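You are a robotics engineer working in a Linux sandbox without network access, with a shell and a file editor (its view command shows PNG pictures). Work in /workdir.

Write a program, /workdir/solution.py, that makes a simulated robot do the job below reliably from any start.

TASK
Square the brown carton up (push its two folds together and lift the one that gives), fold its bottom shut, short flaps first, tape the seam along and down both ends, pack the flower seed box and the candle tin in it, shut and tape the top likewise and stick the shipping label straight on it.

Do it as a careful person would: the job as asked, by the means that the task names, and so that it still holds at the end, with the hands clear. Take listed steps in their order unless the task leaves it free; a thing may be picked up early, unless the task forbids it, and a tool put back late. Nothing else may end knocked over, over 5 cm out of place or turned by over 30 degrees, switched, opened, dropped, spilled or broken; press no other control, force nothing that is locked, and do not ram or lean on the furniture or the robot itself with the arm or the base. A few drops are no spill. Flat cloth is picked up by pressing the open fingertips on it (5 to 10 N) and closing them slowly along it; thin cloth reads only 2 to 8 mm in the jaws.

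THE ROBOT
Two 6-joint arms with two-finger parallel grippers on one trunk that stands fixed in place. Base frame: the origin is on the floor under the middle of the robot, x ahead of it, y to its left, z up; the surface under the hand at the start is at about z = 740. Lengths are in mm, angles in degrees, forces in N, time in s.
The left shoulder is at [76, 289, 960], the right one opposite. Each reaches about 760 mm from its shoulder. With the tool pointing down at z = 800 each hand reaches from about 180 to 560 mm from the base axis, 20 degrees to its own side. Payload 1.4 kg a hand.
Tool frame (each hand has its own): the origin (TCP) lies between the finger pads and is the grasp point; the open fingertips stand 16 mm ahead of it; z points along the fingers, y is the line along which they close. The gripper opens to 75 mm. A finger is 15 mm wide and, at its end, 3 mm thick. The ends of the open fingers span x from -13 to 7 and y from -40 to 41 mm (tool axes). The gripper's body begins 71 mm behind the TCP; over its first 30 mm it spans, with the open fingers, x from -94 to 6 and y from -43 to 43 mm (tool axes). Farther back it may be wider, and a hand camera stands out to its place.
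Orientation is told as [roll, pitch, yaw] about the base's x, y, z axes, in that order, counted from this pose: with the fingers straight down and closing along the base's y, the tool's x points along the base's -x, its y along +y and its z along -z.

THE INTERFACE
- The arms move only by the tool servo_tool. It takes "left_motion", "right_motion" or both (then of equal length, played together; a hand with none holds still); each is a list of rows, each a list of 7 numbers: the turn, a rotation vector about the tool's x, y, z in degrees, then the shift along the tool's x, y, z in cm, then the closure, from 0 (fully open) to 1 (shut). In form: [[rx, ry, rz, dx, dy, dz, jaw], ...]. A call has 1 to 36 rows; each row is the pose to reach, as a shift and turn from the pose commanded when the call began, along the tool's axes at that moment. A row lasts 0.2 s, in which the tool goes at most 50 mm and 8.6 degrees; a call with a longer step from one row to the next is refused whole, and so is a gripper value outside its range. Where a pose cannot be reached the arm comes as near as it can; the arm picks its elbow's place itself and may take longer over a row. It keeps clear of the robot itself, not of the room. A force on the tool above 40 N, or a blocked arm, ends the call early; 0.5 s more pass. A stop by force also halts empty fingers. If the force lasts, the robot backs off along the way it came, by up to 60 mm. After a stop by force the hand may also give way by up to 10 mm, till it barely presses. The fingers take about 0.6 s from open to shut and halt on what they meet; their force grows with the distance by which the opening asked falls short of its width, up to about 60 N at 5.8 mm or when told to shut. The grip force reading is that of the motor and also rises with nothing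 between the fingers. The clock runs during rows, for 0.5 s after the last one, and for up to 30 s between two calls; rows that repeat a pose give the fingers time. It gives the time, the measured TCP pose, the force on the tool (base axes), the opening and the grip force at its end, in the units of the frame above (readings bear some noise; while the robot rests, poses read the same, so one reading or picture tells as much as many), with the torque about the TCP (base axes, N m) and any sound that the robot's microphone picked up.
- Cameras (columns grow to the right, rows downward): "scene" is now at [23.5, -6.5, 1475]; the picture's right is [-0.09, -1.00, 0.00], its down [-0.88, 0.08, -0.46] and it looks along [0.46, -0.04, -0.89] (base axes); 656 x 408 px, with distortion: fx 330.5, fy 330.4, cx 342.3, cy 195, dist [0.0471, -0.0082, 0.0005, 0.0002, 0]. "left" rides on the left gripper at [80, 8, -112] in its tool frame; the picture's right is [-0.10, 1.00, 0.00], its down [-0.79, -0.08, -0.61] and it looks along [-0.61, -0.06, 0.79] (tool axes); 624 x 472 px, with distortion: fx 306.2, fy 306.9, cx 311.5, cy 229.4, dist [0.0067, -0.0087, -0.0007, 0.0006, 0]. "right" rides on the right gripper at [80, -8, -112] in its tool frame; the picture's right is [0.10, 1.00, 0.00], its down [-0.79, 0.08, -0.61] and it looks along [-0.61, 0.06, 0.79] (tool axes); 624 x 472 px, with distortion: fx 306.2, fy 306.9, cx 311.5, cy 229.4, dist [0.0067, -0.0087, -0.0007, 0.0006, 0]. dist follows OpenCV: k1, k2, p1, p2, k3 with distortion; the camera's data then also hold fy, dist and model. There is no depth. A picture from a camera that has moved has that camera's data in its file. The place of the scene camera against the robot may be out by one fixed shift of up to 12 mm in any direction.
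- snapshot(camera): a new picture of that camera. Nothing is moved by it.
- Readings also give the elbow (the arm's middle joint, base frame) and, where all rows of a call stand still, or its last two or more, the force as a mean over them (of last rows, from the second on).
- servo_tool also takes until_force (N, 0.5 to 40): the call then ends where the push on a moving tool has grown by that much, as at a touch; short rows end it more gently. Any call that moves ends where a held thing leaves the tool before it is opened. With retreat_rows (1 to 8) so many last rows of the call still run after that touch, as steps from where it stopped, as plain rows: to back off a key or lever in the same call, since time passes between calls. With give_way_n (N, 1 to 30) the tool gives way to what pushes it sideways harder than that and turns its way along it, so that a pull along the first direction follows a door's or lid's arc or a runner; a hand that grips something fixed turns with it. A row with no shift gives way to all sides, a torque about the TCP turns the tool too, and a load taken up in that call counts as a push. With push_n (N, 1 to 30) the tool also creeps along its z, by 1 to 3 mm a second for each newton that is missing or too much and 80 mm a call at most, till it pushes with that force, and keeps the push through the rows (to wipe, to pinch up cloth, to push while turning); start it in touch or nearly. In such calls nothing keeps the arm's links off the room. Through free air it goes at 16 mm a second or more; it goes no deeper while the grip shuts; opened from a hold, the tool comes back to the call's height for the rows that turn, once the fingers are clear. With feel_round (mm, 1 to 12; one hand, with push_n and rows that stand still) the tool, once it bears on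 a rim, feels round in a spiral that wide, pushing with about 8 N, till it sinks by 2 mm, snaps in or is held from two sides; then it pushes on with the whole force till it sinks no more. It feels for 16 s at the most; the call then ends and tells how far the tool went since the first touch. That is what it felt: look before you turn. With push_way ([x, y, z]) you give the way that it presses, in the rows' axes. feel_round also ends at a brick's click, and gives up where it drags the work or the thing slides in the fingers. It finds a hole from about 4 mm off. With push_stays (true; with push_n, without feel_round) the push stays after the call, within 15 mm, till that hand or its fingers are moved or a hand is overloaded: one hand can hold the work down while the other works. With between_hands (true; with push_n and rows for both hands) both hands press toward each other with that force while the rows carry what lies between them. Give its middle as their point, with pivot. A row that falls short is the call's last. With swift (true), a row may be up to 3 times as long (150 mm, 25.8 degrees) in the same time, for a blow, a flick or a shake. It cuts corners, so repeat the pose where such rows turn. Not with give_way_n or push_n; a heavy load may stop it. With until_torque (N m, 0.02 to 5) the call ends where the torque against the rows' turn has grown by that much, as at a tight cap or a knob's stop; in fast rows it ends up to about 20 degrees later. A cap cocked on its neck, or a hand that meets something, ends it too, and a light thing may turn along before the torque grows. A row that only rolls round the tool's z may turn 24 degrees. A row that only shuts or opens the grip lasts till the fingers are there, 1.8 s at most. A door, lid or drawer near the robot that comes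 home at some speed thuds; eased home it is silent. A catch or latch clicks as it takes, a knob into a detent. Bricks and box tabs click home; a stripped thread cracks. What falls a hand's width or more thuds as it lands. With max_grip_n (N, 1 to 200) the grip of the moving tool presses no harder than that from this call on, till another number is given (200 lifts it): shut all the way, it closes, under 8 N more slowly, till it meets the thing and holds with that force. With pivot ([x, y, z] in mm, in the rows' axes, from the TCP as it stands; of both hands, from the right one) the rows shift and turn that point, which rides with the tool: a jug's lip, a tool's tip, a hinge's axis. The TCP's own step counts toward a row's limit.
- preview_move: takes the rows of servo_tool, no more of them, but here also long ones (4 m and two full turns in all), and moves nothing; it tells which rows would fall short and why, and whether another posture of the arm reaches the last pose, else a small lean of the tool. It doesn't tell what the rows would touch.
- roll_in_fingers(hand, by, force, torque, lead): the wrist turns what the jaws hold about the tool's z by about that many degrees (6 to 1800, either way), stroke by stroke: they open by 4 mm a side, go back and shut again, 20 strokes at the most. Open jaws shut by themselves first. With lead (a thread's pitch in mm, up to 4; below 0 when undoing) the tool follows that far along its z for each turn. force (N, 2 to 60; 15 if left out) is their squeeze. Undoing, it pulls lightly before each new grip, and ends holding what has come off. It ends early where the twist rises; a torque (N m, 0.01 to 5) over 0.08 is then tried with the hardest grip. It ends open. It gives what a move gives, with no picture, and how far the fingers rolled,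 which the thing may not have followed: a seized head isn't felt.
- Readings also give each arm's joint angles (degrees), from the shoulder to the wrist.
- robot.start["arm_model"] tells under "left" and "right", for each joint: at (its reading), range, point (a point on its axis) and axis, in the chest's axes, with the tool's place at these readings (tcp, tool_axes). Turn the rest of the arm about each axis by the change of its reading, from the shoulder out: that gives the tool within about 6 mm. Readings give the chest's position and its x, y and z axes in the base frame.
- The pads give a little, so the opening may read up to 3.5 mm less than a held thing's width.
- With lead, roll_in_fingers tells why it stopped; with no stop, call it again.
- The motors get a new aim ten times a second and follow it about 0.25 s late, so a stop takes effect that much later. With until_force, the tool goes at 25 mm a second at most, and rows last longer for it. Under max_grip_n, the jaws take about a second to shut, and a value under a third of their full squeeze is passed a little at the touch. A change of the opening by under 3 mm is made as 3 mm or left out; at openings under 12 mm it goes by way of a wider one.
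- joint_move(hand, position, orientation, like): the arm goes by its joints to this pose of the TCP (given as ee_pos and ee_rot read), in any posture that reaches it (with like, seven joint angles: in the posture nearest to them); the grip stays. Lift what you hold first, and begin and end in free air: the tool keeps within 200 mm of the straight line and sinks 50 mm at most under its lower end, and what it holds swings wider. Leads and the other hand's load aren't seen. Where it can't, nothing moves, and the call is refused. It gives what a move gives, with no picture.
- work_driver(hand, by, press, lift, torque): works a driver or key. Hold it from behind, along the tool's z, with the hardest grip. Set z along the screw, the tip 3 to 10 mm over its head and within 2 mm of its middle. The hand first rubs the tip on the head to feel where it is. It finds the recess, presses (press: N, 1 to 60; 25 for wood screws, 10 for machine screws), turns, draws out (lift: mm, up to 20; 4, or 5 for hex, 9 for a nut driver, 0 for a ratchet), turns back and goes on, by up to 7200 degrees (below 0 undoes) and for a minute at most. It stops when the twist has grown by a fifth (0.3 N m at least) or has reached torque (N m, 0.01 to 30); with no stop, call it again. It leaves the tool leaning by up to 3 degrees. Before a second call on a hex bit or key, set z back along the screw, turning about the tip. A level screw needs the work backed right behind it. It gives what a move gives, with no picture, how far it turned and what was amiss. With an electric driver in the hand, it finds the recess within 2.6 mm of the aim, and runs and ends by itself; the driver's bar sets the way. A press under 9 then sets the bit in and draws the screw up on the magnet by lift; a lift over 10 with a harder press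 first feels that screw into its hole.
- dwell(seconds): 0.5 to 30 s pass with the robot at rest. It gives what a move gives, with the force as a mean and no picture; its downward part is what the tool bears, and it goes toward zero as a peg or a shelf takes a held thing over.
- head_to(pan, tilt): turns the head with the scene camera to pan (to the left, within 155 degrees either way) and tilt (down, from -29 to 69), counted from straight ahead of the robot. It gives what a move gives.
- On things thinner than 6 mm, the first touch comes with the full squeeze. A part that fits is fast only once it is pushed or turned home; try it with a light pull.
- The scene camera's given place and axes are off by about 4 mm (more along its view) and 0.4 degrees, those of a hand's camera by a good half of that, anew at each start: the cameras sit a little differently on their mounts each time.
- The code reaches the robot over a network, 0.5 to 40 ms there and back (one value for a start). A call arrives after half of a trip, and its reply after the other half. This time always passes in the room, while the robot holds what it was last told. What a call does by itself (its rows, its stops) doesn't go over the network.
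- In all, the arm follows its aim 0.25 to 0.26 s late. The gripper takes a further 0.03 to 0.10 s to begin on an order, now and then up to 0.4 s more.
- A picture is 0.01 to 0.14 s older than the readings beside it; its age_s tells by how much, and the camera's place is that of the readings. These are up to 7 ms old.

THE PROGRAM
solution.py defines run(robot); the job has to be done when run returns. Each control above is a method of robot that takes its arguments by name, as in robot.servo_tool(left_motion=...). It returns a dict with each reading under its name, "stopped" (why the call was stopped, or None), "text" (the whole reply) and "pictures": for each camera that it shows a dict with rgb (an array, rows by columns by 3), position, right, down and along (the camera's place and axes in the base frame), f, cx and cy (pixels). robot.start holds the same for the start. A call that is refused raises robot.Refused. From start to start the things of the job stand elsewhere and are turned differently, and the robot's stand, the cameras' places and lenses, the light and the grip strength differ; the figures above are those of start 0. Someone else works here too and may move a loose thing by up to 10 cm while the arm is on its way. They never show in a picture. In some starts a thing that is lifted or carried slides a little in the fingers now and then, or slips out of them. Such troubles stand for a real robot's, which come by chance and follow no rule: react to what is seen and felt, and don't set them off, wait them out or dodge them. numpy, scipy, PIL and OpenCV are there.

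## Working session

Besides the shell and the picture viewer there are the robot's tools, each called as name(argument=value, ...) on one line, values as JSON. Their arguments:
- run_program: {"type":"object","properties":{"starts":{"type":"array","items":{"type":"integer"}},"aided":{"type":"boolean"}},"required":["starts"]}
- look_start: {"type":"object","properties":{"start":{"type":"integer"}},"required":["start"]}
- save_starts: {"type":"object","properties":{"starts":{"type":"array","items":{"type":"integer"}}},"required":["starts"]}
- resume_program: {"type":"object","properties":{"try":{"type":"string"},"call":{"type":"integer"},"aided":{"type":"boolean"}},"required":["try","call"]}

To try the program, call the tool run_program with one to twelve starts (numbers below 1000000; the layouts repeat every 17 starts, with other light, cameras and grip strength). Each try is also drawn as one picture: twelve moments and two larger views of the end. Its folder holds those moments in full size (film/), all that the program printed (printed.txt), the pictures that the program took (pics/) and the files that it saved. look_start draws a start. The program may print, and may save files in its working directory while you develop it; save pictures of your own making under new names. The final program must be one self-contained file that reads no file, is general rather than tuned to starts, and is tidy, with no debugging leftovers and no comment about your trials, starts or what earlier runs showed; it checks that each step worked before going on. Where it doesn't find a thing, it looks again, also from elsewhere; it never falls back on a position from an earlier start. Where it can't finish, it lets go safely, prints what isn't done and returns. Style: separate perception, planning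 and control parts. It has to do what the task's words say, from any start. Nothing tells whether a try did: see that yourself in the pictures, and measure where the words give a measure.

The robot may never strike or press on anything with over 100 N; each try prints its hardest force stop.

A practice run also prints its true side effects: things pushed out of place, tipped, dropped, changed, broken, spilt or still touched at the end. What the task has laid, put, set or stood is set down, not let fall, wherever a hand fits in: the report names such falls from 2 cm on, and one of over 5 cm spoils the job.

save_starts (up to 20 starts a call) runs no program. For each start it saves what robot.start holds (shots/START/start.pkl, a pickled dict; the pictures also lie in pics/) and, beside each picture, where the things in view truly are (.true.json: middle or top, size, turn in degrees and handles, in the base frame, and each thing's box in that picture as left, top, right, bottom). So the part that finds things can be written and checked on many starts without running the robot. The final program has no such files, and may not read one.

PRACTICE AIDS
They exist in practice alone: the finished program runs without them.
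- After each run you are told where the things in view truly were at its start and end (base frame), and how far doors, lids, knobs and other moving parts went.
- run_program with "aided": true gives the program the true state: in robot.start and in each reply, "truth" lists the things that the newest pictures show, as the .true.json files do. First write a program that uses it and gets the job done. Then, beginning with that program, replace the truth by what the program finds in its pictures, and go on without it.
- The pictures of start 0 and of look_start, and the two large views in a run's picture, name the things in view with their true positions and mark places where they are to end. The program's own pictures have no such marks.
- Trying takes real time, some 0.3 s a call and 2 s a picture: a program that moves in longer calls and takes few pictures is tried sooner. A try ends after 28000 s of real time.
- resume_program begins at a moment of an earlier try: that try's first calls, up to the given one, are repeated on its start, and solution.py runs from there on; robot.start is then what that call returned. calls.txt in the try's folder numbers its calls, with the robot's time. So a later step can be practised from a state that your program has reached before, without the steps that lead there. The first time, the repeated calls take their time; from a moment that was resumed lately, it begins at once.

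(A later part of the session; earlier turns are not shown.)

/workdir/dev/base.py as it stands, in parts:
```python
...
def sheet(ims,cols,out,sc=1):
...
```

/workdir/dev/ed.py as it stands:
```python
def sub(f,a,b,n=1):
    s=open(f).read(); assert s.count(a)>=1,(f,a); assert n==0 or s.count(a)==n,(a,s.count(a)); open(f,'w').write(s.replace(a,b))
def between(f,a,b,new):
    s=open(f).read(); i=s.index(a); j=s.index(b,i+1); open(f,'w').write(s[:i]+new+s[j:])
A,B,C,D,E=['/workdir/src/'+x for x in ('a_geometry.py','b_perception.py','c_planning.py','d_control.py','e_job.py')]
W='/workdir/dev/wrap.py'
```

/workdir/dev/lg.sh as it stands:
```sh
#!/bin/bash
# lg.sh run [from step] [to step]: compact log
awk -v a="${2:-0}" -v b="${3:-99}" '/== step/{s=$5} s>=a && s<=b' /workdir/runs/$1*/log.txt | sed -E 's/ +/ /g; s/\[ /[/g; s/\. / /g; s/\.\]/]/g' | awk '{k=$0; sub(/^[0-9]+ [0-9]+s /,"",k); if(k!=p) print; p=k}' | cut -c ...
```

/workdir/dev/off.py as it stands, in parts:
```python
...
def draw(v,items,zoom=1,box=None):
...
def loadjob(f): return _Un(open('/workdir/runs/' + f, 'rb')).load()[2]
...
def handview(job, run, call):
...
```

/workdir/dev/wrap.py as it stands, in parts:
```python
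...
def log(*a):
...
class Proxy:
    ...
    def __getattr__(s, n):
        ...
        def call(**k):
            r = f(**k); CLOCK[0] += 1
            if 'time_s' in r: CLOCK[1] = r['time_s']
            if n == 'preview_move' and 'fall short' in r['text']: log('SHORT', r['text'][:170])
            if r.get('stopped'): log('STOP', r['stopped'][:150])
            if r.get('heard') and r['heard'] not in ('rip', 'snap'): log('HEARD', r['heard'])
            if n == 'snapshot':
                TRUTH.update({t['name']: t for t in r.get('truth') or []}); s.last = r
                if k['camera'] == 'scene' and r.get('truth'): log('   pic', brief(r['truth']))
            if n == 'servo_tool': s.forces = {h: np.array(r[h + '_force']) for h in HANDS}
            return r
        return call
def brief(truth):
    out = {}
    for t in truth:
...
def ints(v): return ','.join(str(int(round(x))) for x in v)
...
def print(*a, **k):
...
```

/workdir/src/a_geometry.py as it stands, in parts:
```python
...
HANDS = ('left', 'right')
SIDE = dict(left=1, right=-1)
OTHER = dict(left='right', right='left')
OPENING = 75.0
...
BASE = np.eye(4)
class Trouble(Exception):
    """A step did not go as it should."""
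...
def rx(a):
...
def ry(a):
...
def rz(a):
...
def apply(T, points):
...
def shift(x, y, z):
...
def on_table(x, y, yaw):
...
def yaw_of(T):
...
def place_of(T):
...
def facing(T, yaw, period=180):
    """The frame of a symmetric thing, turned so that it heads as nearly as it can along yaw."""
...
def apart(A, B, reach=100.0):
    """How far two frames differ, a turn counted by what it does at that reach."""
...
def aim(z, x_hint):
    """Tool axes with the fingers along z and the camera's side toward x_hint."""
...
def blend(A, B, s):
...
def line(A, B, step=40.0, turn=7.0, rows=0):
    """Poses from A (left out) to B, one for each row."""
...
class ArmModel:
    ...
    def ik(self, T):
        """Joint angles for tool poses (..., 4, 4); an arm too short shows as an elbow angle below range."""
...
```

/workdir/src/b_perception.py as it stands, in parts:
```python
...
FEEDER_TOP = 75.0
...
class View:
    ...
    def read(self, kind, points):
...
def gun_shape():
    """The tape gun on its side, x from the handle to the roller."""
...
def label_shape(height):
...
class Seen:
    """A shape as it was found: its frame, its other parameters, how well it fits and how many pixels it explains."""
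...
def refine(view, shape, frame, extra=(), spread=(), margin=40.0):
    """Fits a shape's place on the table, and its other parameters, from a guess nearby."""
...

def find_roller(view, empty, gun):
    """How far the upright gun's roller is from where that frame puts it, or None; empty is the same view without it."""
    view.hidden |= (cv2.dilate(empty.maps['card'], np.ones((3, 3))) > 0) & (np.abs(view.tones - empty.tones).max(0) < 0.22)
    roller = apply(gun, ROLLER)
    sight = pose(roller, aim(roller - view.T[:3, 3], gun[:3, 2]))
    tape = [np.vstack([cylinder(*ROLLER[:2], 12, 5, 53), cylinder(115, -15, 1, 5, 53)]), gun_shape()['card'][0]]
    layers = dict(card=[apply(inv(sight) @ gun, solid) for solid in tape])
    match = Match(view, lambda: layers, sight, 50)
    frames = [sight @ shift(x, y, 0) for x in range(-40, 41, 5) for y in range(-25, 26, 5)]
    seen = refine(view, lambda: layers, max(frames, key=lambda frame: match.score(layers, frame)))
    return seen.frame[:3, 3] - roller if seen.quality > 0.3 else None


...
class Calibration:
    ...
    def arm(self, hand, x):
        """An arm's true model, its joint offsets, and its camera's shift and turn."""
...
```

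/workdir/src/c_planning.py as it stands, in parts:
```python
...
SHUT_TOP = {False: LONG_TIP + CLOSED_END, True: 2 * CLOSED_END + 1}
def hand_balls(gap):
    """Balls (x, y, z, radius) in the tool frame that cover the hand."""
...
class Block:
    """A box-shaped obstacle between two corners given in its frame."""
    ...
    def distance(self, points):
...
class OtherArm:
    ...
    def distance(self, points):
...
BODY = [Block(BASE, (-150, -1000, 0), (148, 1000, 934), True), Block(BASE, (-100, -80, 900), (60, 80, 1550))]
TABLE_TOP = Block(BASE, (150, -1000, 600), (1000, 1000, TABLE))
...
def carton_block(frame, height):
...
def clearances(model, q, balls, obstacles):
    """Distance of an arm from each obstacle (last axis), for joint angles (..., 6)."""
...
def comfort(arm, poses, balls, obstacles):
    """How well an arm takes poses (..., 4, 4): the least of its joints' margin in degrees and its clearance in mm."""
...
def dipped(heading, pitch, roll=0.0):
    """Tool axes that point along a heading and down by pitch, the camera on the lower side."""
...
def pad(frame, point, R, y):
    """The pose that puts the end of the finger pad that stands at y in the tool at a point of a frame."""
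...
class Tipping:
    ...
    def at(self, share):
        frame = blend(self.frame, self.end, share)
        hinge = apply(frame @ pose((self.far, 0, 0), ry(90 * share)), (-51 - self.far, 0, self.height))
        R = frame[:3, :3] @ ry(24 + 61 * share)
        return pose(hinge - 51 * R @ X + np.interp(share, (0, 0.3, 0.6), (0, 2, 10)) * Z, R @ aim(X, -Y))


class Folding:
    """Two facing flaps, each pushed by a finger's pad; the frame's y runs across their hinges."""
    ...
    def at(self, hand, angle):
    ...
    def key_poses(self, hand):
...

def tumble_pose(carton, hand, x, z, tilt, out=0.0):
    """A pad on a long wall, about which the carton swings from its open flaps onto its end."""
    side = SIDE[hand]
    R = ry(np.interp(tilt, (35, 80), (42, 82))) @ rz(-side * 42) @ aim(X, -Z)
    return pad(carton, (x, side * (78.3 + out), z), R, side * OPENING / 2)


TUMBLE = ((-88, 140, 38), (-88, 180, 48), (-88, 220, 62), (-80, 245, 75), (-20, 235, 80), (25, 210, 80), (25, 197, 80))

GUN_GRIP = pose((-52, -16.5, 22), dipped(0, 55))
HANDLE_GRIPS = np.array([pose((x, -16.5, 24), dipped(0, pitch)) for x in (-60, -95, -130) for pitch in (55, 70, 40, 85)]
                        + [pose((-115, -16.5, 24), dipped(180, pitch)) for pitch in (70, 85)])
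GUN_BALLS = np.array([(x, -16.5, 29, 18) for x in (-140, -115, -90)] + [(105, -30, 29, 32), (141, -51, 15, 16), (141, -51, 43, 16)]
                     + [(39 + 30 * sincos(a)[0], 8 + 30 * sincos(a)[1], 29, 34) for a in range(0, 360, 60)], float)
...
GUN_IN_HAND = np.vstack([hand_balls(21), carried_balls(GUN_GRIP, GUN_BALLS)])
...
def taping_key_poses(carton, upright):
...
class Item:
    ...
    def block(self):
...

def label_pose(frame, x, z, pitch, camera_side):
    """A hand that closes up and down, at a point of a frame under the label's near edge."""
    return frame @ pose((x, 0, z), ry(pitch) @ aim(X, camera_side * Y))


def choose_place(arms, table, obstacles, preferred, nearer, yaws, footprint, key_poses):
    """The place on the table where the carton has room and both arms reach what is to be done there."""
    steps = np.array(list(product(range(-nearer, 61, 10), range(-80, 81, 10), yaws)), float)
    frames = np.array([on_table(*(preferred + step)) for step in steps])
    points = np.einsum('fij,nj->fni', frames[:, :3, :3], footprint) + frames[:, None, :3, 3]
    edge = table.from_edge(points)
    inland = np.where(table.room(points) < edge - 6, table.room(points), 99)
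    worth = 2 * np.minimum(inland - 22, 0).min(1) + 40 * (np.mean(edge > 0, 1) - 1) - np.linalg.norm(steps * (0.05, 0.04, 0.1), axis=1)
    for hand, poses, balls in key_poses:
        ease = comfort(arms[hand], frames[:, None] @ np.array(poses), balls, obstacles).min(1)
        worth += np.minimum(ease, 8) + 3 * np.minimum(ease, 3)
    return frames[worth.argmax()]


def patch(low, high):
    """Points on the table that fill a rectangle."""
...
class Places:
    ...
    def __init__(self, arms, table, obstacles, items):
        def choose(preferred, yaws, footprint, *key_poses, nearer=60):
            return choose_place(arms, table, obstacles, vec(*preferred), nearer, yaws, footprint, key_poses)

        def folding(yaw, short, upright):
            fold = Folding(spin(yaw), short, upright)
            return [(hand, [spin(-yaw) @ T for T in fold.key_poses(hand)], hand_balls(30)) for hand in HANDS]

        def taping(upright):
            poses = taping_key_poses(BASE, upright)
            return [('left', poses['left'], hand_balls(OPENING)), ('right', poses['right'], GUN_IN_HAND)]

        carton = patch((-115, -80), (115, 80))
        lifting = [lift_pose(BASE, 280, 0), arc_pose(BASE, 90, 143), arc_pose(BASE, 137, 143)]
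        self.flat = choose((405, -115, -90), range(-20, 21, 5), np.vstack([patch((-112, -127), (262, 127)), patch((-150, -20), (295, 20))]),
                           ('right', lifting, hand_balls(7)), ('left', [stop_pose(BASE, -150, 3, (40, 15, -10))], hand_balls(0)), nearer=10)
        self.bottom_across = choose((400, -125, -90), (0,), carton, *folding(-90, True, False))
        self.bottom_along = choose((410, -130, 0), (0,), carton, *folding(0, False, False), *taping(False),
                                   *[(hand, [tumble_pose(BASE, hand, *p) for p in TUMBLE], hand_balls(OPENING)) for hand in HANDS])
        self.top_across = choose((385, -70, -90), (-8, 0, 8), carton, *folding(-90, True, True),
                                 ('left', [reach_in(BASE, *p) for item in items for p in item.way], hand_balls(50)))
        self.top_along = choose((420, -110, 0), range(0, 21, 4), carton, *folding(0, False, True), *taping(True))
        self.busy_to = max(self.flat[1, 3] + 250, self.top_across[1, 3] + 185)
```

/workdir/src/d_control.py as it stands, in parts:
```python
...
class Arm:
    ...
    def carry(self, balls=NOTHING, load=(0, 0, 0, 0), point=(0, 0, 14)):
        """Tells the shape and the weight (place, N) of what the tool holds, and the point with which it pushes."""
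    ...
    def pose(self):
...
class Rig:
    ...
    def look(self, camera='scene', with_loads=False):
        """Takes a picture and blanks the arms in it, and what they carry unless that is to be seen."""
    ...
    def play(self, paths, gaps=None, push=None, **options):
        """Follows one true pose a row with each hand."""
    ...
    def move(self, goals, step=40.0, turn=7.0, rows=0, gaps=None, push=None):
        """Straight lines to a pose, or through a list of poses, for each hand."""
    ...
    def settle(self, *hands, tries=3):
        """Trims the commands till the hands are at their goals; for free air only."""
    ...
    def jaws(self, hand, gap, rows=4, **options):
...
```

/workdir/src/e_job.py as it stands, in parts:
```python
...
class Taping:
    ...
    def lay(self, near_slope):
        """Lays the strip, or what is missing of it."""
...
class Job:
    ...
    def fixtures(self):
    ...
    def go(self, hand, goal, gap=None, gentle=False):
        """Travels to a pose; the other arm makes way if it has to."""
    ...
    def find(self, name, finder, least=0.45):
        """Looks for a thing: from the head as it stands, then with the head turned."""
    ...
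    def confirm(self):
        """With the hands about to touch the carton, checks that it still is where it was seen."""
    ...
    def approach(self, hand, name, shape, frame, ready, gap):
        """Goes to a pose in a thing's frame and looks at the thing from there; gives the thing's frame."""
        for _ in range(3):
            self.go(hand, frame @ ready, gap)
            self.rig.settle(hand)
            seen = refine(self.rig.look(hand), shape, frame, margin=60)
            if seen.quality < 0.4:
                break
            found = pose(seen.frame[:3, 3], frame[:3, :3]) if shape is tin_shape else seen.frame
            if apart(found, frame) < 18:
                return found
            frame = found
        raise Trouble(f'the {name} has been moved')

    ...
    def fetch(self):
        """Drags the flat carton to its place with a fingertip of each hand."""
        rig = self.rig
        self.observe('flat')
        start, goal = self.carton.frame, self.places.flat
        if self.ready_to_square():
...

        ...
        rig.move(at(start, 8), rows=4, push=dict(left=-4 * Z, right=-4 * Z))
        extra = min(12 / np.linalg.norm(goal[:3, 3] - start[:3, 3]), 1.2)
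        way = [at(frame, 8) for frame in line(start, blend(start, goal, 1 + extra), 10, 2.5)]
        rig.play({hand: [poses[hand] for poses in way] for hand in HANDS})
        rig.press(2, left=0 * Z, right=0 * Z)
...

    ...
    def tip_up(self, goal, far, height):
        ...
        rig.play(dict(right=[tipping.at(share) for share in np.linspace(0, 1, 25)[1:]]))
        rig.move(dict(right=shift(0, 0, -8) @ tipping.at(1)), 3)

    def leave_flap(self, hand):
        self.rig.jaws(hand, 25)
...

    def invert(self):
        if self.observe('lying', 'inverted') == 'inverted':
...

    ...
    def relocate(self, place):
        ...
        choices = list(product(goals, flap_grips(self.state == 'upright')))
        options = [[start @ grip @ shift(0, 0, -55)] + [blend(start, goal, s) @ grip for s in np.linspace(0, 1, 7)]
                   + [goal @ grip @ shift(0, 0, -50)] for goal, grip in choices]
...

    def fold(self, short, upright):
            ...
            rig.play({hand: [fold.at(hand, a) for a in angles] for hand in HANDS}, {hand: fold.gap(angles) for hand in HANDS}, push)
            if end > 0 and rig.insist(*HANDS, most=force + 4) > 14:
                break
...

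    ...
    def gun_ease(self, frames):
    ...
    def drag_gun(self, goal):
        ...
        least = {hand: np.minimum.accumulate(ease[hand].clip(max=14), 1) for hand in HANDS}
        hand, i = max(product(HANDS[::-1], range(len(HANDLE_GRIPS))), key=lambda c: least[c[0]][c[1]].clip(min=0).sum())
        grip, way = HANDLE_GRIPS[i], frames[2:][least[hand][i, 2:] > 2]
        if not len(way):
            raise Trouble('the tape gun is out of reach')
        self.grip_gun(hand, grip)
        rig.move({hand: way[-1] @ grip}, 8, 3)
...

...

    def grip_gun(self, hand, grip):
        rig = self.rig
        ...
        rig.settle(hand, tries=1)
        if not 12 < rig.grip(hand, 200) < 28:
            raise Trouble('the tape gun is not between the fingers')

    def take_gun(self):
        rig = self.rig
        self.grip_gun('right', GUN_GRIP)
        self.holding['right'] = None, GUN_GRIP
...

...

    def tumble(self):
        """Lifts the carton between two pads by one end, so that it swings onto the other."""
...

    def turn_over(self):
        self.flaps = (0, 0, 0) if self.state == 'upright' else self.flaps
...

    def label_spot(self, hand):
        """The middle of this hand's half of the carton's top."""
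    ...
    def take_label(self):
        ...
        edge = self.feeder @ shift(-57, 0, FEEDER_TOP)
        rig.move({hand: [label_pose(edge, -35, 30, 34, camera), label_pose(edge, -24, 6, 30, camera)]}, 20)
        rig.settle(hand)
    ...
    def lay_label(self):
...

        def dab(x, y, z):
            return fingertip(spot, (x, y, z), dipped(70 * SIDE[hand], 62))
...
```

```bash
cd /workdir && cat > tmp/r4.py <<'E'
exec(open('dev/off.py').read())
job=loadjob('074_start22/state16.pkl'); rig=job.rig
L=pickle.load(open('tmp/lay.pkl','rb'))
def lp(frame,x,z,pitch,style): return frame @ pose((x, 0, z), ry(pitch) @ rz(style[1]) @ aim(X, style[0] * Y))
def work(C):
    P=taping_key_poses(C,True); f=Folding(C,False,True)
    return min(comfort(rig.left,np.array(P['left']),hand_balls(75),BODY).min(),comfort(rig.right,np.array(P['right']),GUN_IN_HAND,BODY).min(),*[comfort(rig.arm[h],np.array(f.key_poses(h)),hand_balls(30),BODY).min() for h in HANDS])
def label(F,C,steep=0):
    obs=[TABLE_TOP,carton_block(C,110),*BODY]; fb=[Block(F,(-25,-60,0),(85,60,75))]
    edge=F@shift(-57,0,FEEDER_TOP); out=[]
    for hand in HANDS:
        over=C@shift(-49,25*SIDE[hand],SHUT_TOP[True])
        for swing in (-15,0,15,30,45,60,75):
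            for cam in (1,-1):
                st=(cam,-SIDE[hand]*swing)
                poses=[lp(fr,x,z,p,st) for fr,x,z,p in ((edge,-33,75,45),(edge,-24,6,30+steep),(edge,0,5,27+steep),(edge,-50,130,30),(over,0,80,30),(over,-35,17,30))]
                out.append((round(min(comfort(rig.arm[hand],np.array(poses[:4]),hand_balls(26),obs+fb).min(),comfort(rig.arm[hand],np.array(poses[4:]),hand_balls(14),[*BODY,carton_block(C,98)]).min())),-abs(swing),hand[0]))
    e=max(out); return f'{e[0]}{e[2]}{-e[1]}'
xs=(370,390,410,430,450)
for y in (-190,-160,-130,-100): print(y,[round(work(on_table(x,y,8))) for x in xs],[round(work(on_table(x,y,0))) for x in xs])
for k in (3,5,16,14,7):
    t={x['name']:x for x in L[k]}
    l=t['shipping label']; F=on_table(*l['centre'][:2],l['yaw']+90); print(k)
    for y in (-190,-160,-130,-100): print('  ',y,*[label(F,on_table(x,y,8)) for x in xs],' | ',*[label(F,on_table(x,y,8),23) for x in xs])
E
python3 tmp/r4.py
```

```text
-190 [-20, -16, -11, -5, -6] [-30, -17, -11, 2, 9]
-160 [-20, -15, -3, 6, 5] [-30, -15, -11, 2, 4]
-130 [-15, -15, -3, 10, 10] [-30, -15, -11, -3, -1]
-100 [-15, -15, -3, 3, 6] [-30, -15, -11, -5, -3]
3
   -190 0l75 7r15 7r15 7r15 7r15  |  0l75 7r15 7r15 7r15 7r15
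   -160 0l75 7r15 7r15 7r15 7r15  |  0l75 7r15 7r15 7r0 7r0
   -130 0l75 7r15 4r15 5r15 6r15  |  0l75 4r15 7r0 7r0 7r0
   -100 -7l75 -14l30 -19r15 -20r0 -18r0  |  -8l60 -16l75 -20r0 -20r0 -19r0
5
   -190 -1r45 4r30 -1r45 -1r45 -11l60  |  0l75 7r15 5l45 1r45 -10r30
   -160 -1r45 2r30 -1r45 -4r45 -12l75  |  0l75 3l60 4r30 -1r45 -12r30
   -130 -1r45 0r30 -1r45 -3r45 -19r45  |  0l75 0r30 4r30 -5r45 -15r30
   -100 -1r45 0r30 4r30 -1r45 -12r45  |  -3l75 3r15 4r30 -7r45 -14r45
16
   -190 0l75 7r15 7r15 7r15 7r15  |  0l75 7r15 7r15 7r15 7r15
   -160 0l75 7r15 7r15 7r15 7r15  |  0l75 7r15 7r15 7r0 7r0
   -130 -4l75 -4l75 -1l75 0l75 0l75  |  -4l75 -5r15 -2r15 1r15 3r15
   -100 -17l60 -24l60 -25l30 -23l30 -22l45  |  -20l60 -27l45 -28r15 -25r15 -22r15
14
   -190 0l75 7l60 7l45 7l45 7l15  |  0l75 7l60 7l45 7l45 7l15
   -160 0l75 7l60 7l45 7r0 7r0  |  0l75 7l60 7l45 7l30 7l15
   -130 0l75 7l60 7l30 7l30 7l30  |  0l75 7l60 7l30 7l30 7r15
   -100 0l75 7l60 7l45 7l45 7l45  |  0r75 7l60 7l45 7r15 7r15
7
   -190 0l75 7r15 7r15 7r15 7r15  |  0l75 7l60 7l45 7l45 7l15
   -160 0l75 7r15 7r15 7r0 7r0  |  0l75 7l60 7l45 7r0 7r0
   -130 0l75 7r15 7r15 7r15 7r15  |  0l75 7l60 7r0 7r0 7r0
   -100 0l75 7r15 7r15 7r15 7r15  |  0r75 7l60 7r0 7r0 7r0
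```

```bash
cd /workdir && python3 - <<'E'
s=open('tmp/r4.py').read(); s=s[:s.index('xs=(370')]
exec(s)
t={x['name']:x for x in L[5]}
l=t['shipping label']; F=on_table(*l['centre'][:2],l['yaw']+90)
for y in range(-300,41,30): print('  ',y,*[label(F,on_table(x,y,8)) for x in (410,430,450)])
C=on_table(425,-135,8); edge=F@shift(-57,0,FEEDER_TOP);over=C@shift(-49,-25,SHUT_TOP[True])
for st in ((1,45),(-1,45),(1,35),(-1,35)):
    poses=np.array([lp(fr,x,z,p,st) for fr,x,z,p in ((edge,-33,75,45),(edge,-24,6,30),(edge,0,5,27),(edge,-50,130,30),(over,0,80,30),(over,-35,17,30))])
    q=rig.right.model.ik(poses); print(st); print(np.c_[q-rig.right.offset,clearances(rig.right.model,q,hand_balls(26),[carton_block(C,110),*BODY,Block(F,(-25,-60,0),(85,60,75))])].round())
E
```

```text
   -300 7l60 7l45 7l45
   -270 7l60 7l60 7l45
   -240 0r15 3r15 7r15
   -210 -1r45 -1r45 -5l75
   -180 0r30 -1r45 -11l60
   -150 -1r45 -5r45 -18l75
   -120 -1r30 -4r45 -18r45
   -90 4r30 -1r45 -13r45
   -60 4r15 4r30 -3r45
   -30 7r15 7r15 7r15
   0 7r30 7r15 7r15
   30 7r15 7r15 7r15
(1, 45)
[[  3.  73.  35.  58.  31.  56.  37. 336. 187.  82.]
 [  3.  73.  56.  18.  24.  61.  -2. 321. 188.  36.]
 [  4.  79.  47.  15.  24.  65.  11. 339. 187.  15.]
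 [  2.  54.  64.  32.  24.  58.  72. 308. 183. 125.]
 [ -6.  11. 148. -29.  33.  81.  40. 106. 169. 272.]
 [ -8.  26. 157. -51.  32.  79. -14.  56. 180. 283.]]
(-1, 45)
[[   8.   46.   76.   37.   32. -117.   36.  325.  170.   83.]
 [   7.   53.   93.   -5.   27. -112.  -25.  322.  174.   36.]
 [   8.   57.   88.  -10.   26. -109.  -22.  341.  174.   15.]
 [   6.   33.   94.   15.   26. -114.   77.  302.  168.  132.]
 [   7.  -10.  161.  -31.   44.  -87.   53.  100.  161.  271.]
 [   7.   11.  173.  -65.   44.  -87.  -10.   62.  160.  282.]]
(1, 35)
[[  4.  58.  60.  36.  39.  65.  36. 323. 181.  84.]
 [  4.  64.  75.  -2.  34.  70. -13. 307. 184.  37.]
 [  5.  69.  68.  -5.  33.  73.   7. 325. 183.  15.]
 [  2.  45.  81.  13.  33.  68.  76. 295. 178. 133.]
 [ -3.   4. 154. -33.  45.  86.  47. 102. 165. 272.]
 [ -5.  21. 164. -59.  44.  84. -12.  52. 171. 283.]]
(-1, 35)
[[  10.   40.   87.   22.   42. -107.   36.  315.  164.   82.]
 [  10.   49.  102.  -20.   38. -103.  -26.  312.  168.   35.]
 [  10.   53.   97.  -24.   38. -101.  -24.  331.  168.   14.]
 [   8.   28.  104.    0.   37. -104.   78.  292.  163.  132.]
 [  15.  -14.  163.  -31.   61.  -82.   53.   99.  163.  271.]
 [  17.    8.  176.  -67.   62.  -81.  -10.   50.  152.  282.]]
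```

```bash
cd /workdir && python3 - <<'E'
s=open('tmp/r4.py').read(); s=s[:s.index('xs=(370')]
exec(s)
for z,tilt in ((75,35),(75,55),(115,35),(115,55)):
  print(z,tilt)
  for x in (330,420,510):
    print('  ',x,[[round(comfort(rig.arm[h],np.array([tumble_pose(on_table(x,y,8),h,0,z,tilt),tumble_pose(on_table(x,y,8),h,0,z+80,55,18)]),hand_balls(75),[*BODY,TABLE_TOP]).min()) for h in HANDS] for y in range(-300,41,60)])
  T=tumble_pose(BASE,'left',0,z,tilt); P=apply(T,hand_balls(75)[:,:3]); print(P.min(0),P.max(0), P[(P[:,1]<77)][:,2].min() if (P[:,1]<77).any() else None, apply(T,[(0,37,15),(0,-37,15)]))
E
sed -n 330,420p src/b_perception.py
```

```text
75 35
   330 [[-4, 13], [-4, 25], [-4, 23], [-4, 15], [-4, 14], [-4, 18]]
   420 [[17, 14], [23, 27], [28, 30], [32, 32], [35, 33], [30, 33]]
   510 [[-1, 6], [14, 17], [20, 21], [24, 23], [27, 24], [29, 24]]
[-152.1   20.7   70.6] [ 28.  158.3 233.1] 105.48466138665678 [[  0.5  78.3  76.6]
 [-36.3  23.3 109.7]]
75 55
   330 [[9, 13], [9, 25], [9, 37], [9, 32], [9, 30], [9, 33]]
   420 [[17, 14], [23, 27], [28, 30], [32, 32], [35, 33], [37, 33]]
   510 [[-1, 6], [14, 17], [20, 21], [24, 23], [27, 24], [29, 24]]
[-138.6   20.7   71.3] [ 55.4 158.3 237.4] 116.4196301418316 [[  0.9  78.3  76.4]
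 [-24.   23.3 119.2]]
115 35
   330 [[-4, 4], [-4, 16], [-4, 27], [-4, 19], [-4, 17], [-4, 20]]
   420 [[14, 6], [21, 19], [26, 28], [30, 30], [33, 31], [32, 31]]
   510 [[-3, -5], [11, 13], [18, 19], [22, 21], [25, 22], [27, 22]]
[-152.1   20.7  110.6] [ 28.  158.3 273.1] 145.4846613866568 [[  0.5  78.3 116.6]
 [-36.3  23.3 149.7]]
115 55
   330 [[9, 4], [9, 16], [9, 30], [9, 37], [9, 35], [9, 37]]
   420 [[14, 6], [21, 19], [26, 28], [30, 30], [33, 31], [35, 31]]
   510 [[-3, -5], [11, 13], [18, 19], [22, 21], [25, 22], [27, 22]]
[-138.6   20.7  111.3] [ 55.4 158.3 277.4] 156.4196301418316 [[  0.9  78.3 116.4]
 [-24.   23.3 159.2]]

def find_poster(view):
    """The leaning poster, by where its paper meets the table; the frame lies under the middle of its foot."""
    red, blue, light = view.tones
    paper = np.float32((np.hypot(red - 0.22, blue - 0.08) < 0.13) & (light > -0.15) & (view.hidden == 0))
    foot = np.array(list(product((8, -8), range(-200, 201, 20), (0,))), float)
    beside = np.array(list(product((8, 20), (-235, -220, 220, 235), (0,))), float)
    places = np.array(list(product(range(520, 881, 5), range(-550, 101, 15), (0,))), float)
    best = Seen(None, (), -1.0)
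    for yaw in range(-20, 21, 2):
        on = sample(paper, view.project(places[:, None] + apply(on_table(0, 0, yaw), np.vstack([foot, beside]))), 0)
        quality = on[:, :21].mean(1) - on[:, 21:42].mean(1) - 0.4 * on[:, 42:].mean(1)
        if quality.max() > best.quality:
            best = Seen(on_table(*places[quality.argmax(), :2], yaw), (), quality.max())
    return best


def find_left_edge(view):
    """How far to the left the table is seen to reach."""
    xs, ys = np.arange(300, 900, 5.0), np.arange(200, 600, 4.0)
    bare = view.read('table', np.stack(np.broadcast_arrays(xs[:, None], ys[None], TABLE), -1)) > 0.2
    return np.percentile((ndimage.binary_opening(bare, np.ones((3, 3))) * ys).max(1), 80)


def tape_length(view, carton, top):
    """How far the tape is seen to run from the far end of the seam, along it and on down the near wall."""
    red, blue, _ = view.tones
    way = np.arange(8.0, LONG + 70, 4)
    middle = np.c_[np.maximum(LONG / 2 - way, -LONG / 2 - 2), 0 * way, top - np.maximum(way - LONG, 0)]
    on, off = (sample(0.35 * red - 0.94 * blue, view.project(apply(carton, middle[:, None] + np.outer(ys, Y))))
               for ys in ((-10, -6, 6, 10), (-52, -44, 44, 52)))
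    bare = ndimage.binary_opening(~(np.median(on, 1) > np.median(off, 1) + 0.06), np.ones(4))
    return way[np.argmax(np.r_[bare[:-1], True])] - 2


class TableMap:
    """How far each place on the table is from its edge and from anything that stands on it."""
    CELL, LOW = 5.0, vec(100, -900)

    def __init__(self, view, ignored):
        xs, ys = np.arange(self.LOW[0], 950, self.CELL), np.arange(self.LOW[1], 700, self.CELL)
        grid = np.stack(np.broadcast_arrays(xs[:, None], ys[None], TABLE), -1)
        bare = cv2.blur(view.read('table', grid), (3, 3)) > 0
        cover = np.zeros(view.warm.shape, np.uint8)
        for solid in ignored:
            cv2.fillConvexPoly(cover, cv2.convexHull(view.project(solid).round().astype(np.int32)), 1)
        cover = cv2.dilate(cover, np.ones((9, 9), np.uint8)).astype(np.float32)
        top = cv2.convexHull(cv2.findNonZero(ndimage.binary_opening(bare, iterations=3).astype(np.uint8)))
        within = cv2.fillConvexPoly(np.zeros(bare.shape, np.uint8), top, 1) > 0
        free = (bare | (sample(cover, view.project(grid), 0) > 0.5)) & within
        self.free = ndimage.distance_transform_edt(free) * self.CELL
        self.inside = ndimage.distance_transform_edt(within) * self.CELL

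    def look_up(self, field, points):
        index = (np.asarray(points, float)[..., :2] - self.LOW) / self.CELL
        return ndimage.map_coordinates(field, np.moveaxis(index, -1, 0), order=1)

    def room(self, points):
        return self.look_up(self.free, points)

    def from_edge(self, points):
        return self.look_up(self.inside, points)


# The flat carton is the target by which the arms and the cameras are calibrated.

def flat_outline():
    """Edge points of the flat carton in its own frame: upper layer, lower layer, direction, outward."""
    left, right = -108.5, 258.5
    sides = [((left + 3, -SHORT_TIP, 7.5), (36, -SHORT_TIP, 11)), ((46, -LONG_TIP, 12.5), (right - 3, -LONG_TIP, 12.5)),
             ((right, 4 - LONG_TIP, 12.5), (right, -56, 12.5)), ((right + 4, -45, 12), (right + 4, 45, 12)),
             ((right, 56, 12.5), (right, LONG_TIP - 4, 12.5)), ((right - 3, LONG_TIP, 12.5), (46, LONG_TIP, 12.5)),
             ((36, SHORT_TIP, 11), (left + 3, SHORT_TIP, 7.5)), ((left, LONG_TIP - 4, 7), (left, 56, 7)),
             ((left - 3.5, 45, 7), (left - 3.5, -45, 7)), ((left, -56, 7), (left, 4 - LONG_TIP, 7))]
    upper, along = [], []
    for a, b in sides:
        n = round(math.dist(a, b) / 10)
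        upper += list(np.linspace(a, b, n))
        along += [unit(np.subtract(b, a))] * n
    upper, along = np.array(upper), np.array(along)
    lower = upper.copy()
    lower[:, 2] = 5 * np.clip((upper[:, 0] - 110) / 150, 0, 1)
    ends = np.abs(along[:, 0]) > 0.9
    lower[ends, 1] = np.sign(upper[ends, 1]) * np.where(upper[ends, 0] < 110, LONG_TIP, SHORT_TIP)
    return upper, lower, along, np.cross(along, Z)


FLAT = flat_outline()


def flat_edges(view, camera, carton, reach):
```

```bash
cd /workdir && dev/lg.sh 074_start22 15 15 | grep -v ' roll ' | cut -c1-190 | head -30; grep -E '^ *10(1[7-9]|2[0-4]) ' runs/074_start22/calls.txt | cut -c1-250; dev/lg.sh 074_start22 10 10 | grep -v ' roll ' | cut -c1-150 | head -40
```

```text
999 1082s == step 15 tape the top
999 1082s find carton [429.1 -130.9 9.2] [92 87 49 54] q0.92
999 1082s find tape gun [570.9 -653.1 -12.1] [] q0.71
1009 1092s refit q0.74 d9
1009 1092s approach right tape gun [577.8 -655.7 -11.3]
1015 1095s refit q0.67 d9
1023 1099s STOP stopped in row 1 (right hand): the force on the tool passed its limit at 40 N (the readings are from after the stop); the commanded pose is now the me
1024 1100s !! trouble: stopped in row 1 (right hand): the force on the tool passed its limit at 40 N (the readings are from after the stop)
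1031 1106s pic FT=53 RT=89 w=89 c[446, -206, 792] y-171 t90
1031 1106s find carton [429.1 -131 9.3] [92 87 49 54] q0.91
1031 1106s find tape gun [573 -653.4 -11 ] [] q0.71
1041 1114s refit q0.74 d10
1041 1114s approach right tape gun [582.4 -656 -10.6]
1047 1118s refit q0.69 d8
1055 1123s grip right 22.0
1073 1146s pic BT=53 FT=53 LB=90 LT=90 RT=89 w=89 c[446, -206, 792] y-171 t90
1073 1146s refit q0.46 d23
1073 1146s roller off [3.2 -7.7 4 ]
1074 1146s pic BT=53 FT=53 LB=90 LT=90 RT=89 w=89 c[446, -206, 792] y-171 t90
1074 1146s refit q0.91 d0
1174 1209s HEARD snap, rip
1207 1247s pic FT=90 RT=90 w=89 c[446, -206, 792] y-171 t90
1207 1247s find carton [429.9 -130.9 9 ] [92 88 79 89] q0.95
1207 1247s tape length 67
1207 1247s find tape gun [571.4 -655.8 -11.9] [] q0.71
1017 1096.3 s servo_tool
1018 1096.3 s preview_move
1019 1097.2 s servo_tool
1020 1097.2 s preview_move
1021 1097.9 s servo_tool
1022 1098.0 s preview_move
1023 1098.8 s servo_tool
1024 1099.5 s joint_move
453 565s == step 10 tape the bottom
453 565s find carton [415.5 -124.2 -0.6] [91 80 56 56] q0.91
453 565s find tape gun [594.3 -657.2 3.1] [] q0.72
463 575s refit q0.62 d5
463 575s approach right tape gun [599.3 -657.6 3.3]
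469 578s refit q0.53 d12
477 584s grip right 22.0
490 593s pic BB=53 FB=53 RB=88 w=89 c[418, -48, 866] y180 t90
490 593s find carton [415 -123.9 -0.7] [91 80 57 55] q0.91
490 593s find tape gun [573.8 -657.3 -13.2] [] q0.71
496 601s refit q0.74 d7
496 601s approach right tape gun [578.5 -659.4 -12.2]
502 604s refit q0.69 d6
510 610s grip right 22.0
516 614s STOP stopped in row 6 (right hand): the held thing left the tool; the commanded pose is now the measured one
517 614s !! trouble: stopped in row 6 (right hand): the held thing left the tool
526 622s pic BB=53 FB=53 RB=88 w=89 c[418, -48, 866] y180 t90
526 622s find carton [415.8 -124.1 -0.8] [91 81 58 57] q0.92
526 622s find tape gun [556.4 -638.9 -16.8] [] q0.71
532 630s refit q0.75 d8
532 630s approach right tape gun [562 -641.6 -15.8]
539 634s refit q0.70 d6
547 640s grip right 21.8
565 662s pic BB=53 FB=53 LB=88 RB=88 w=89 c[418, -48, 866] y180 t90
565 662s refit q0.64 d15
565 662s roller off [-1.2 -4.6 -0.2]
566 662s pic BB=53 FB=53 LB=88 RB=88 w=89 c[418, -48, 866] y180 t90
566 662s refit q0.90 d1
703 767s pic BB=90 FB=90 RB=90 w=89 c[419, -49, 866] y-180 t90
703 767s find carton [416.8 -124.5 -0.7] [91 88 87 90] q0.95
703 767s tape length 67
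703 767s find tape gun [571.1 -653.2 -12.3] [] q0.72
```

```bash
cd /workdir && cat > tmp/r3.py <<'E'
exec(open('dev/off.py').read())
ims=[]
run='074_start22'; job=loadjob(run+'/state15.pkl')
for call,g in ((1009,(577.8,-655.7,-11.3)),(1015,(577.8,-655.7,-11.3))):
    v=handview(job,run,call); T=on_table(*g); print(v.name, v.T[:3,3], job.rig.arm[v.name].told.ik(v.tool), job.gun_ease(T), job.rig.right.model.ik(T@GUN_GRIP)-job.rig.right.offset)
    ims+= [draw(v,[(gun_shape(),T)])]
print(place_of(job.gun_home))
sheet(ims,2,'tmp/o.png',1)
E
python3 tmp/r3.py; tail -5 runs/074_start22/printed.txt | cut -c1-300; ls runs/074_start22
```

```text
right [ 390.1 -639.4  888.4] [-41.1  57.5  54.6  35.7  73.5 -20.7] 13.412224956517457 [-40.9  66.3  56.1  26.1  73.1 -21.4]
right [ 396.2 -644.5  843.2] [-41.   63.1  54.2  30.8  73.  -21.5] 13.412224956517457 [-40.9  66.3  56.1  26.1  73.1 -21.4]
[ 576.3 -657.2  -12.9]
trouble: the right hand is held up by something
trouble: the right hand is held up by something
trouble: the right hand is held up by something
trouble: the right hand is held up by something
not done: stick the label on
calls.txt
film
film.png
log.txt
pics
printed.txt
solution.py
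state0.pkl
state1.pkl
state10.pkl
state11.pkl
state12.pkl
state13.pkl
state14.pkl
state15.pkl
state16.pkl
state2.pkl
state3.pkl
state4.pkl
state5.pkl
state6.pkl
state7.pkl
state8.pkl
state9.pkl
```

View /workdir/tmp/o.png

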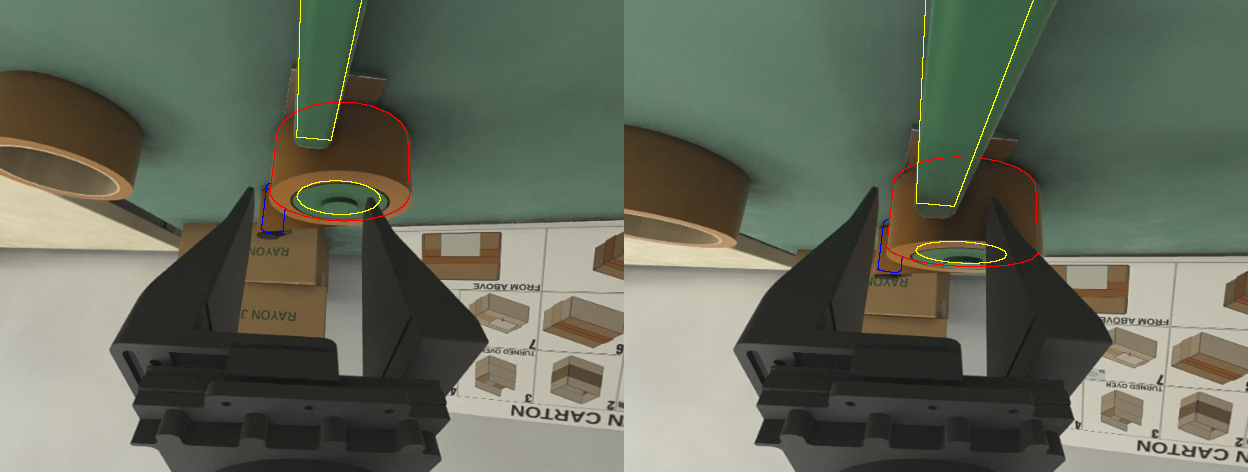

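```bash
cd /workdir && cp -r src tmp/src_ctx9 && cat > tmp/e1.py <<'E'
exec(open('dev/ed.py').read())
# fetch round the feeder
sub(E,'''        extra = min(12 / np.linalg.norm(goal[:3, 3] - start[:3, 3]), 1.2)
        way = [at(frame, 8) for frame in line(start, blend(start, goal, 1 + extra), 10, 2.5)]
''','''        beyond = blend(start, goal, 1 + min(12 / np.linalg.norm(goal[:3, 3] - start[:3, 3]), 1.2))
        near, far = sorted((start, beyond), key=lambda frame: frame[0, 3])
        bend = blend(on_table(near[0, 3], far[1, 3], yaw_of(goal)), near, 0.25)
        way = [at(frame, 8) for frame in line(start, bend, 10, 2.5) + line(bend, beyond, 10, 2.5)]
''')
sub(E,'"""Drags the flat carton to its place with a fingertip of each hand."""','"""Drags the flat carton to its place with a fingertip of each hand, keeping away from the back of the table."""')
# flap grips
sub(C,'''def tumble_pose(''','''OFF_FLAP = np.array([pose((0, 0, -38), rx(a) @ ry(b)) @ shift(0, 0, -16) for a, b in ((0, 0), (14, 0), (-14, 0), (0, 20), (0, -20))])


def tumble_pose(''')
between(E,'    def leave_flap(','    def invert(','''    def flap_ease(self, hand, poses):
        return comfort(self.rig.arm[hand], poses, hand_balls(35), [*self.tall, *BODY])

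    def off_flap(self, hand, grip):
        return grip @ OFF_FLAP[self.flap_ease(hand, grip @ OFF_FLAP).clip(max=12).argmax()]

    def leave_flap(self, hand):
        self.rig.jaws(hand, 25)
        self.rig.move({hand: self.off_flap(hand, self.rig.arm[hand].goal)}, 20)

''')
between(E,'        options = [[start @ grip @ shift(0, 0, -55)]','        rig.settle(hand)','''        ways = np.array([[blend(start, goal, share) @ grip for share in np.linspace(0, 1, 7)] for goal, grip in choices])
        ends = ways[:, [0, -1], None] @ OFF_FLAP
        ease = {hand: np.minimum(self.flap_ease(hand, ways).min(1), self.flap_ease(hand, ends).max(2).min(1)) for hand in HANDS}
        hand = max(HANDS, key=lambda hand: ease[hand].max())
        goal, grip = choices[ease[hand].argmax()]
        self.go(hand, self.off_flap(hand, start @ grip), 35)
''')
sub(C,'(0, 2, 10)) * Z','(0, 2, 22)) * Z')
sub(E,'shift(0, 0, -8) @ tipping.at(1)), 3)','shift(0, 0, -20) @ tipping.at(1)), 4)')
# gun
between(C,'HANDLE_GRIPS =','GUN_BALLS','''HANDLE_GRIPS = np.array([pose((x, -16.5, 24 + abs(roll) / 6), rx(roll) @ dipped(heading, pitch)) for roll in (0, 10, -10, 22, -22)
                         for x, heading, pitch in [*product((-60, -95, -130), (0,), (55, 70, 40, 85)), (-115, 180, 70), (-115, 180, 85)]])
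''')
sub(E,'''        hand, i = max(product(HANDS[::-1], range(len(HANDLE_GRIPS))), key=lambda c: least[c[0]][c[1]].clip(min=0).sum())
''','''        worth = {hand: least[hand].clip(min=0).mean(1) - 20 * np.abs(HANDLE_GRIPS[:, 2, 1]) for hand in HANDS}
        hand = max(HANDS[::-1], key=lambda hand: worth[hand].max())
        i = worth[hand].argmax()
''')
sub(E,"self.grip_gun(hand, grip)","self.grip_gun(hand, grip, 18)")
sub(E,"def grip_gun(self, hand, grip):","def grip_gun(self, hand, grip, force):")
sub(E,"rig.grip(hand, 200) < 28","rig.grip(hand, force) < 32")
sub(E,"self.grip_gun('right', GUN_GRIP)","self.grip_gun('right', GUN_GRIP, 200)")
# fold
sub(E,"most=force + 4) > 14:","most=force + 4) > (22 if end > 150 else 14):")
# label
sub(B,'''def find_roller(''','''def find_label(view, feeder):
    """The feeder's frame as a hand's camera sees it from near by; the label's size tells its height."""
    def shape(rise):
        return label_shape(FEEDER_TOP + rise)()

    seen = Seen(feeder, (0,), 0)
    for _ in range(2):
        seen = refine(view, shape, seen.frame, seen.extra, (8,))
    return shift(0, 0, seen.extra[0]) @ seen.frame if seen.quality > 0.6 and abs(seen.extra[0]) < 20 else feeder


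def find_roller(''')
between(C,'def label_pose(','def choose_place(','''LABEL_STYLES = list(product((1, -1), (0, 12, -12, 24, -24)))
PEEL = ((-5, 10), (-15, 20), (-30, 40), (-45, 70), (-50, 130))


def label_pose(frame, x, z, pitch, style):
    """A hand that closes up and down, at a point of a frame under the label's near edge."""
    camera_side, swing = style
    return frame @ pose((x, 0, z), ry(pitch) @ rz(swing) @ aim(X, camera_side * Y))


def label_spot(carton, hand):
    """Where the label's middle is to be: on this hand's half of the carton's top."""
    return facing(carton, 0) @ shift(0, 25 * SIDE[hand], SHUT_TOP[True])


def plan_label(arms, feeder, carton, obstacles):
    """The comfort, the hand and its style with which the label is best taken and laid."""
    edge, plans = feeder @ shift(-57, 0, FEEDER_TOP), []
    for hand, arm in arms.items():
        over = label_spot(carton, hand) @ shift(-49, 0, 0)
        taking = np.array([[label_pose(edge, *p, style) for p in ((-33, 75, 45), (-24, 7, 30), (0, 5, 27), (*PEEL[-1], 30))] for style in LABEL_STYLES])
        laying = np.array([[label_pose(over, x, z, 30, style) for x, z in ((0, 95), (0, 17), (-35, 17))] for style in LABEL_STYLES])
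        ease = np.minimum(comfort(arm, taking, hand_balls(26), [*obstacles, *BODY, carton_block(carton, SHUT_TOP[True])]).min(1),
                          comfort(arm, laying, hand_balls(14), [*obstacles, BODY[1], carton_block(carton, SHUT_TOP[True] - 4)]).min(1))
        plans += [(min(e, 12) - 0.1 * abs(style[1]) + 0.5 * SIDE[hand], hand, style) for e, style in zip(ease, LABEL_STYLES)]
    return max(plans)


''')
between(E,'    def tumble(self):','    def turn_over(','''    def clasp(self, carton, z, tilt):
        """Takes the carton's near end between a pad of each hand."""
        rig = self.rig
        for hand in HANDS[::-1]:
            self.go(hand, pads(carton, -88, z + 80, 55, 18)[hand], OPENING)
        rig.move(pads(carton, -88, z, tilt, 12), 15)
        rig.settle(*HANDS)
        self.confirm()
        rig.move(pads(carton, -88, z, tilt, -2), rows=3)
        rig.move(pads(carton, -88, z, tilt), rows=4, push={hand: -4 * side * carton[:3, 1] for hand, side in SIDE.items()})

    def unclasp(self, carton, x, z, tilt):
        self.rig.move(pads(carton, x, z, tilt, 3), rows=4, push=dict(left=0 * Z, right=0 * Z))
        self.rig.move(pads(carton, x, z + 7, tilt, 15), 10)
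        self.rig.move(pads(carton, x - 10, z + 62, min(tilt, 70), 30), 20)

    def slide(self, goal):
        """Slides the shut carton over the table."""
        start = facing(self.carton.frame, 0)
        self.clasp(start, 60, 50)
        way = [pads(frame, -88, 60, 50) for frame in line(start, goal, 8, 3)]
        self.rig.play({hand: [poses[hand] for poses in way] for hand in HANDS})
        self.carton.frame = goal
        self.unclasp(goal, -88, 60, 50)

    def tumble(self):
        """Lifts the carton by one end, so that it swings onto the other."""
        carton = facing(self.carton.frame, 0)
        self.clasp(carton, 115, 35)
        for where in TUMBLE:
            self.rig.move(pads(carton, *where), 8, 3)
        self.state, self.carton.frame = 'tumbled', carton @ shift(35, 0, 0)
        self.unclasp(carton, 25, 198, 80)

''')
between(C,'def tumble_pose(','TUMBLE =','''def pads(carton, x, z, tilt, out=0.0):
    """A pad of each hand on a long wall; the other fingers pass before the near end."""
    pitch = ry(np.interp(tilt, (35, 80), (42, 82)))
    return {hand: pad(carton, (x, side * (78.3 + out), z), pitch @ rz(-side * 42) @ aim(X, -Z), side * OPENING / 2)
            for hand, side in SIDE.items()}


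''')
sub(C,'[tumble_pose(BASE, hand, *p) for p in TUMBLE]','[pads(BASE, *p)[hand] for p in TUMBLE]')
between(E,'    def label_spot(','        def dab(','''    def room_for_label(self):
        """The nearest place for the carton at which it is not in the way of the hand that takes the label."""
        carton = facing(self.carton.frame, 0)

        def worth(aside):
            frame = shift(0, aside, 0) @ carton
            ease = min(plan_label(self.rig.arm, self.feeder, shift(0, short, 0) @ frame, self.tall)[0] for short in (0, -20 * np.sign(aside)))
            room = min(block.distance(apply(frame, patch((-115, -80), (115, 80)))).min() for block in self.fixtures())
            return ease + min(room - 15, 0) - 0.01 * abs(aside) - 4 * bool(aside)

        return shift(0, max((0, *range(-150, -29, 20), *range(30, 151, 20)), key=worth), 0) @ carton

    def take_label(self):
        """Pinches the label where it overhangs its feeder and peels it off."""
        rig = self.rig
        self.feeder = self.find('shipping label', find_feeder).frame
        place = self.room_for_label()
        if apart(place, self.carton.frame, 0) > 1:
            return self.slide(place)
        _, hand, style = plan_label(rig.arm, self.feeder, place, self.tall)
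        self.feeder = self.approach(hand, 'shipping label', feeder_shape, self.feeder, label_pose(BASE, -90, FEEDER_TOP + 75, 45, style), 26)
        edge = find_label(rig.look(hand), self.feeder) @ shift(-57, 0, FEEDER_TOP)
        rig.move({hand: [label_pose(edge, -35, 30, 34, style), label_pose(edge, -24, 7, 30, style)]}, 20)
        rig.settle(hand)
        rig.move({hand: label_pose(edge, 0, 5, 27, style)}, 8)
        if rig.grip(hand, 15) > 3.5:
            rig.jaws(hand, 26)
            rig.move({hand: label_pose(edge, -30, 7, 30, style)}, 8)
            raise Trouble('the fingers hold more than the label')
        rig.move({hand: [label_pose(edge, x, z, 30, style) for x, z in PEEL]}, 6)
        rig.arm[hand].carry(np.array([(0, 0, 60, 45.0)]))
        self.label_hand = hand, style
        self.rest[hand] = label_pose(on_table(420, place[1, 3] + 330 * SIDE[hand], 0), 0, 240, 30, style)

    def lay_label(self):
        """Lowers the hanging label onto the top; the other hand pins it while the first lets go, then dabs it down."""
        rig = self.rig
        hand, style = self.label_hand
        other, spot = OTHER[hand], label_spot(self.carton.frame, hand)
        over = spot @ shift(-49, 0, 0)

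''')
sub(E,', 30, camera)',', 30, style)',0)
sub(W,"            if n == 'servo_tool': s.forces = {h: np.array(r[h + '_force']) for h in HANDS}\n","""            if n == 'servo_tool':
                s.forces = {h: np.array(r[h + '_force']) for h in HANDS}
                for h in HANDS:
                    if np.linalg.norm(s.forces[h]) > 28: log('FORCE', h, ints(s.forces[h]), 'at', ints(r[h + '_ee_pos']), 'q', ints(r[h + '_joint angles']))
""")
E
python3 tmp/e1.py; cat > tmp/r4.py <<'E'
exec(open('dev/off.py').read())
job=loadjob('074_start22/state16.pkl'); rig=job.rig
L=pickle.load(open('tmp/lay.pkl','rb'))
for k in range(17):
    t={x['name']:x for x in L[k]}
    l=t['shipping label']; job.feeder=on_table(*l['centre'][:2],l['yaw']+90); out=[]
    for c in ((412,-112,13),(430,-135,8),(445,-120,5)):
        job.carton.frame=on_table(*c); t0=time.time()
        p=job.room_for_label(); e,h,s=plan_label(rig.arm,job.feeder,p,job.tall); out.append(f'{p[1,3]-c[1]:5.0f} {e:5.1f} {h[0]} {s}')
    print(k,*out,f'{time.time()-t0:.1f}s',sep=' | ')
E
python3 tmp/r4.py
```

```text
0 |     0   4.3 l (1, 0) |     0   4.3 l (1, 0) |     0   4.3 l (1, 0) | 0.9s
1 |     0   4.3 l (1, 0) |     0   4.3 l (1, 0) |     0   4.3 l (1, 0) | 0.8s
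2 |     0   4.3 l (1, 0) |     0   4.3 l (1, 0) |     0   4.3 l (1, 0) | 1.2s
3 |   -50   1.9 r (-1, -12) |   -50   2.7 l (1, -12) |   -70   3.3 r (-1, 0) | 0.7s
4 |     0   4.3 l (1, 0) |     0   4.3 l (1, 0) |     0   4.3 l (1, 0) | 0.8s
5 |    70   3.3 r (1, 0) |   110   1.9 r (1, 12) |   110   1.9 r (1, 12) | 1.0s
6 |     0   3.3 r (-1, 0) |     0   4.3 l (1, 0) |     0   3.3 r (-1, 0) | 0.9s
7 |     0   3.3 r (-1, 0) |     0   3.3 r (-1, 0) |     0   3.3 r (-1, 0) | 0.9s
8 |     0   4.3 l (1, 0) |     0   4.3 l (1, 0) |     0   4.3 l (1, 0) | 0.8s
9 |     0   4.3 l (1, 0) |     0   4.3 l (1, 0) |     0   4.3 l (1, 0) | 0.9s
10 |     0   4.3 l (1, 0) |     0   4.3 l (1, 0) |     0   4.3 l (1, 0) | 0.7s
11 |     0   4.3 l (1, 0) |     0   4.3 l (1, 0) |     0   4.3 l (1, 0) | 0.8s
12 |     0   3.3 r (-1, 0) |     0   4.3 l (1, 0) |     0   4.3 l (1, 0) | 0.9s
13 |   -50  -0.2 r (-1, 0) |   -30   3.3 r (-1, 0) |   -30   4.3 l (1, 0) | 0.9s
14 |     0   3.3 r (-1, 0) |     0   3.3 r (-1, 0) |     0   3.3 r (-1, 0) | 1.0s
15 |     0   4.3 l (1, 0) |     0   4.3 l (1, 0) |     0   4.3 l (1, 0) | 0.9s
16 |   -70   1.9 r (-1, -12) |   -50   2.2 r (-1, 0) |   -70   3.3 r (-1, 0) | 0.7s
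```

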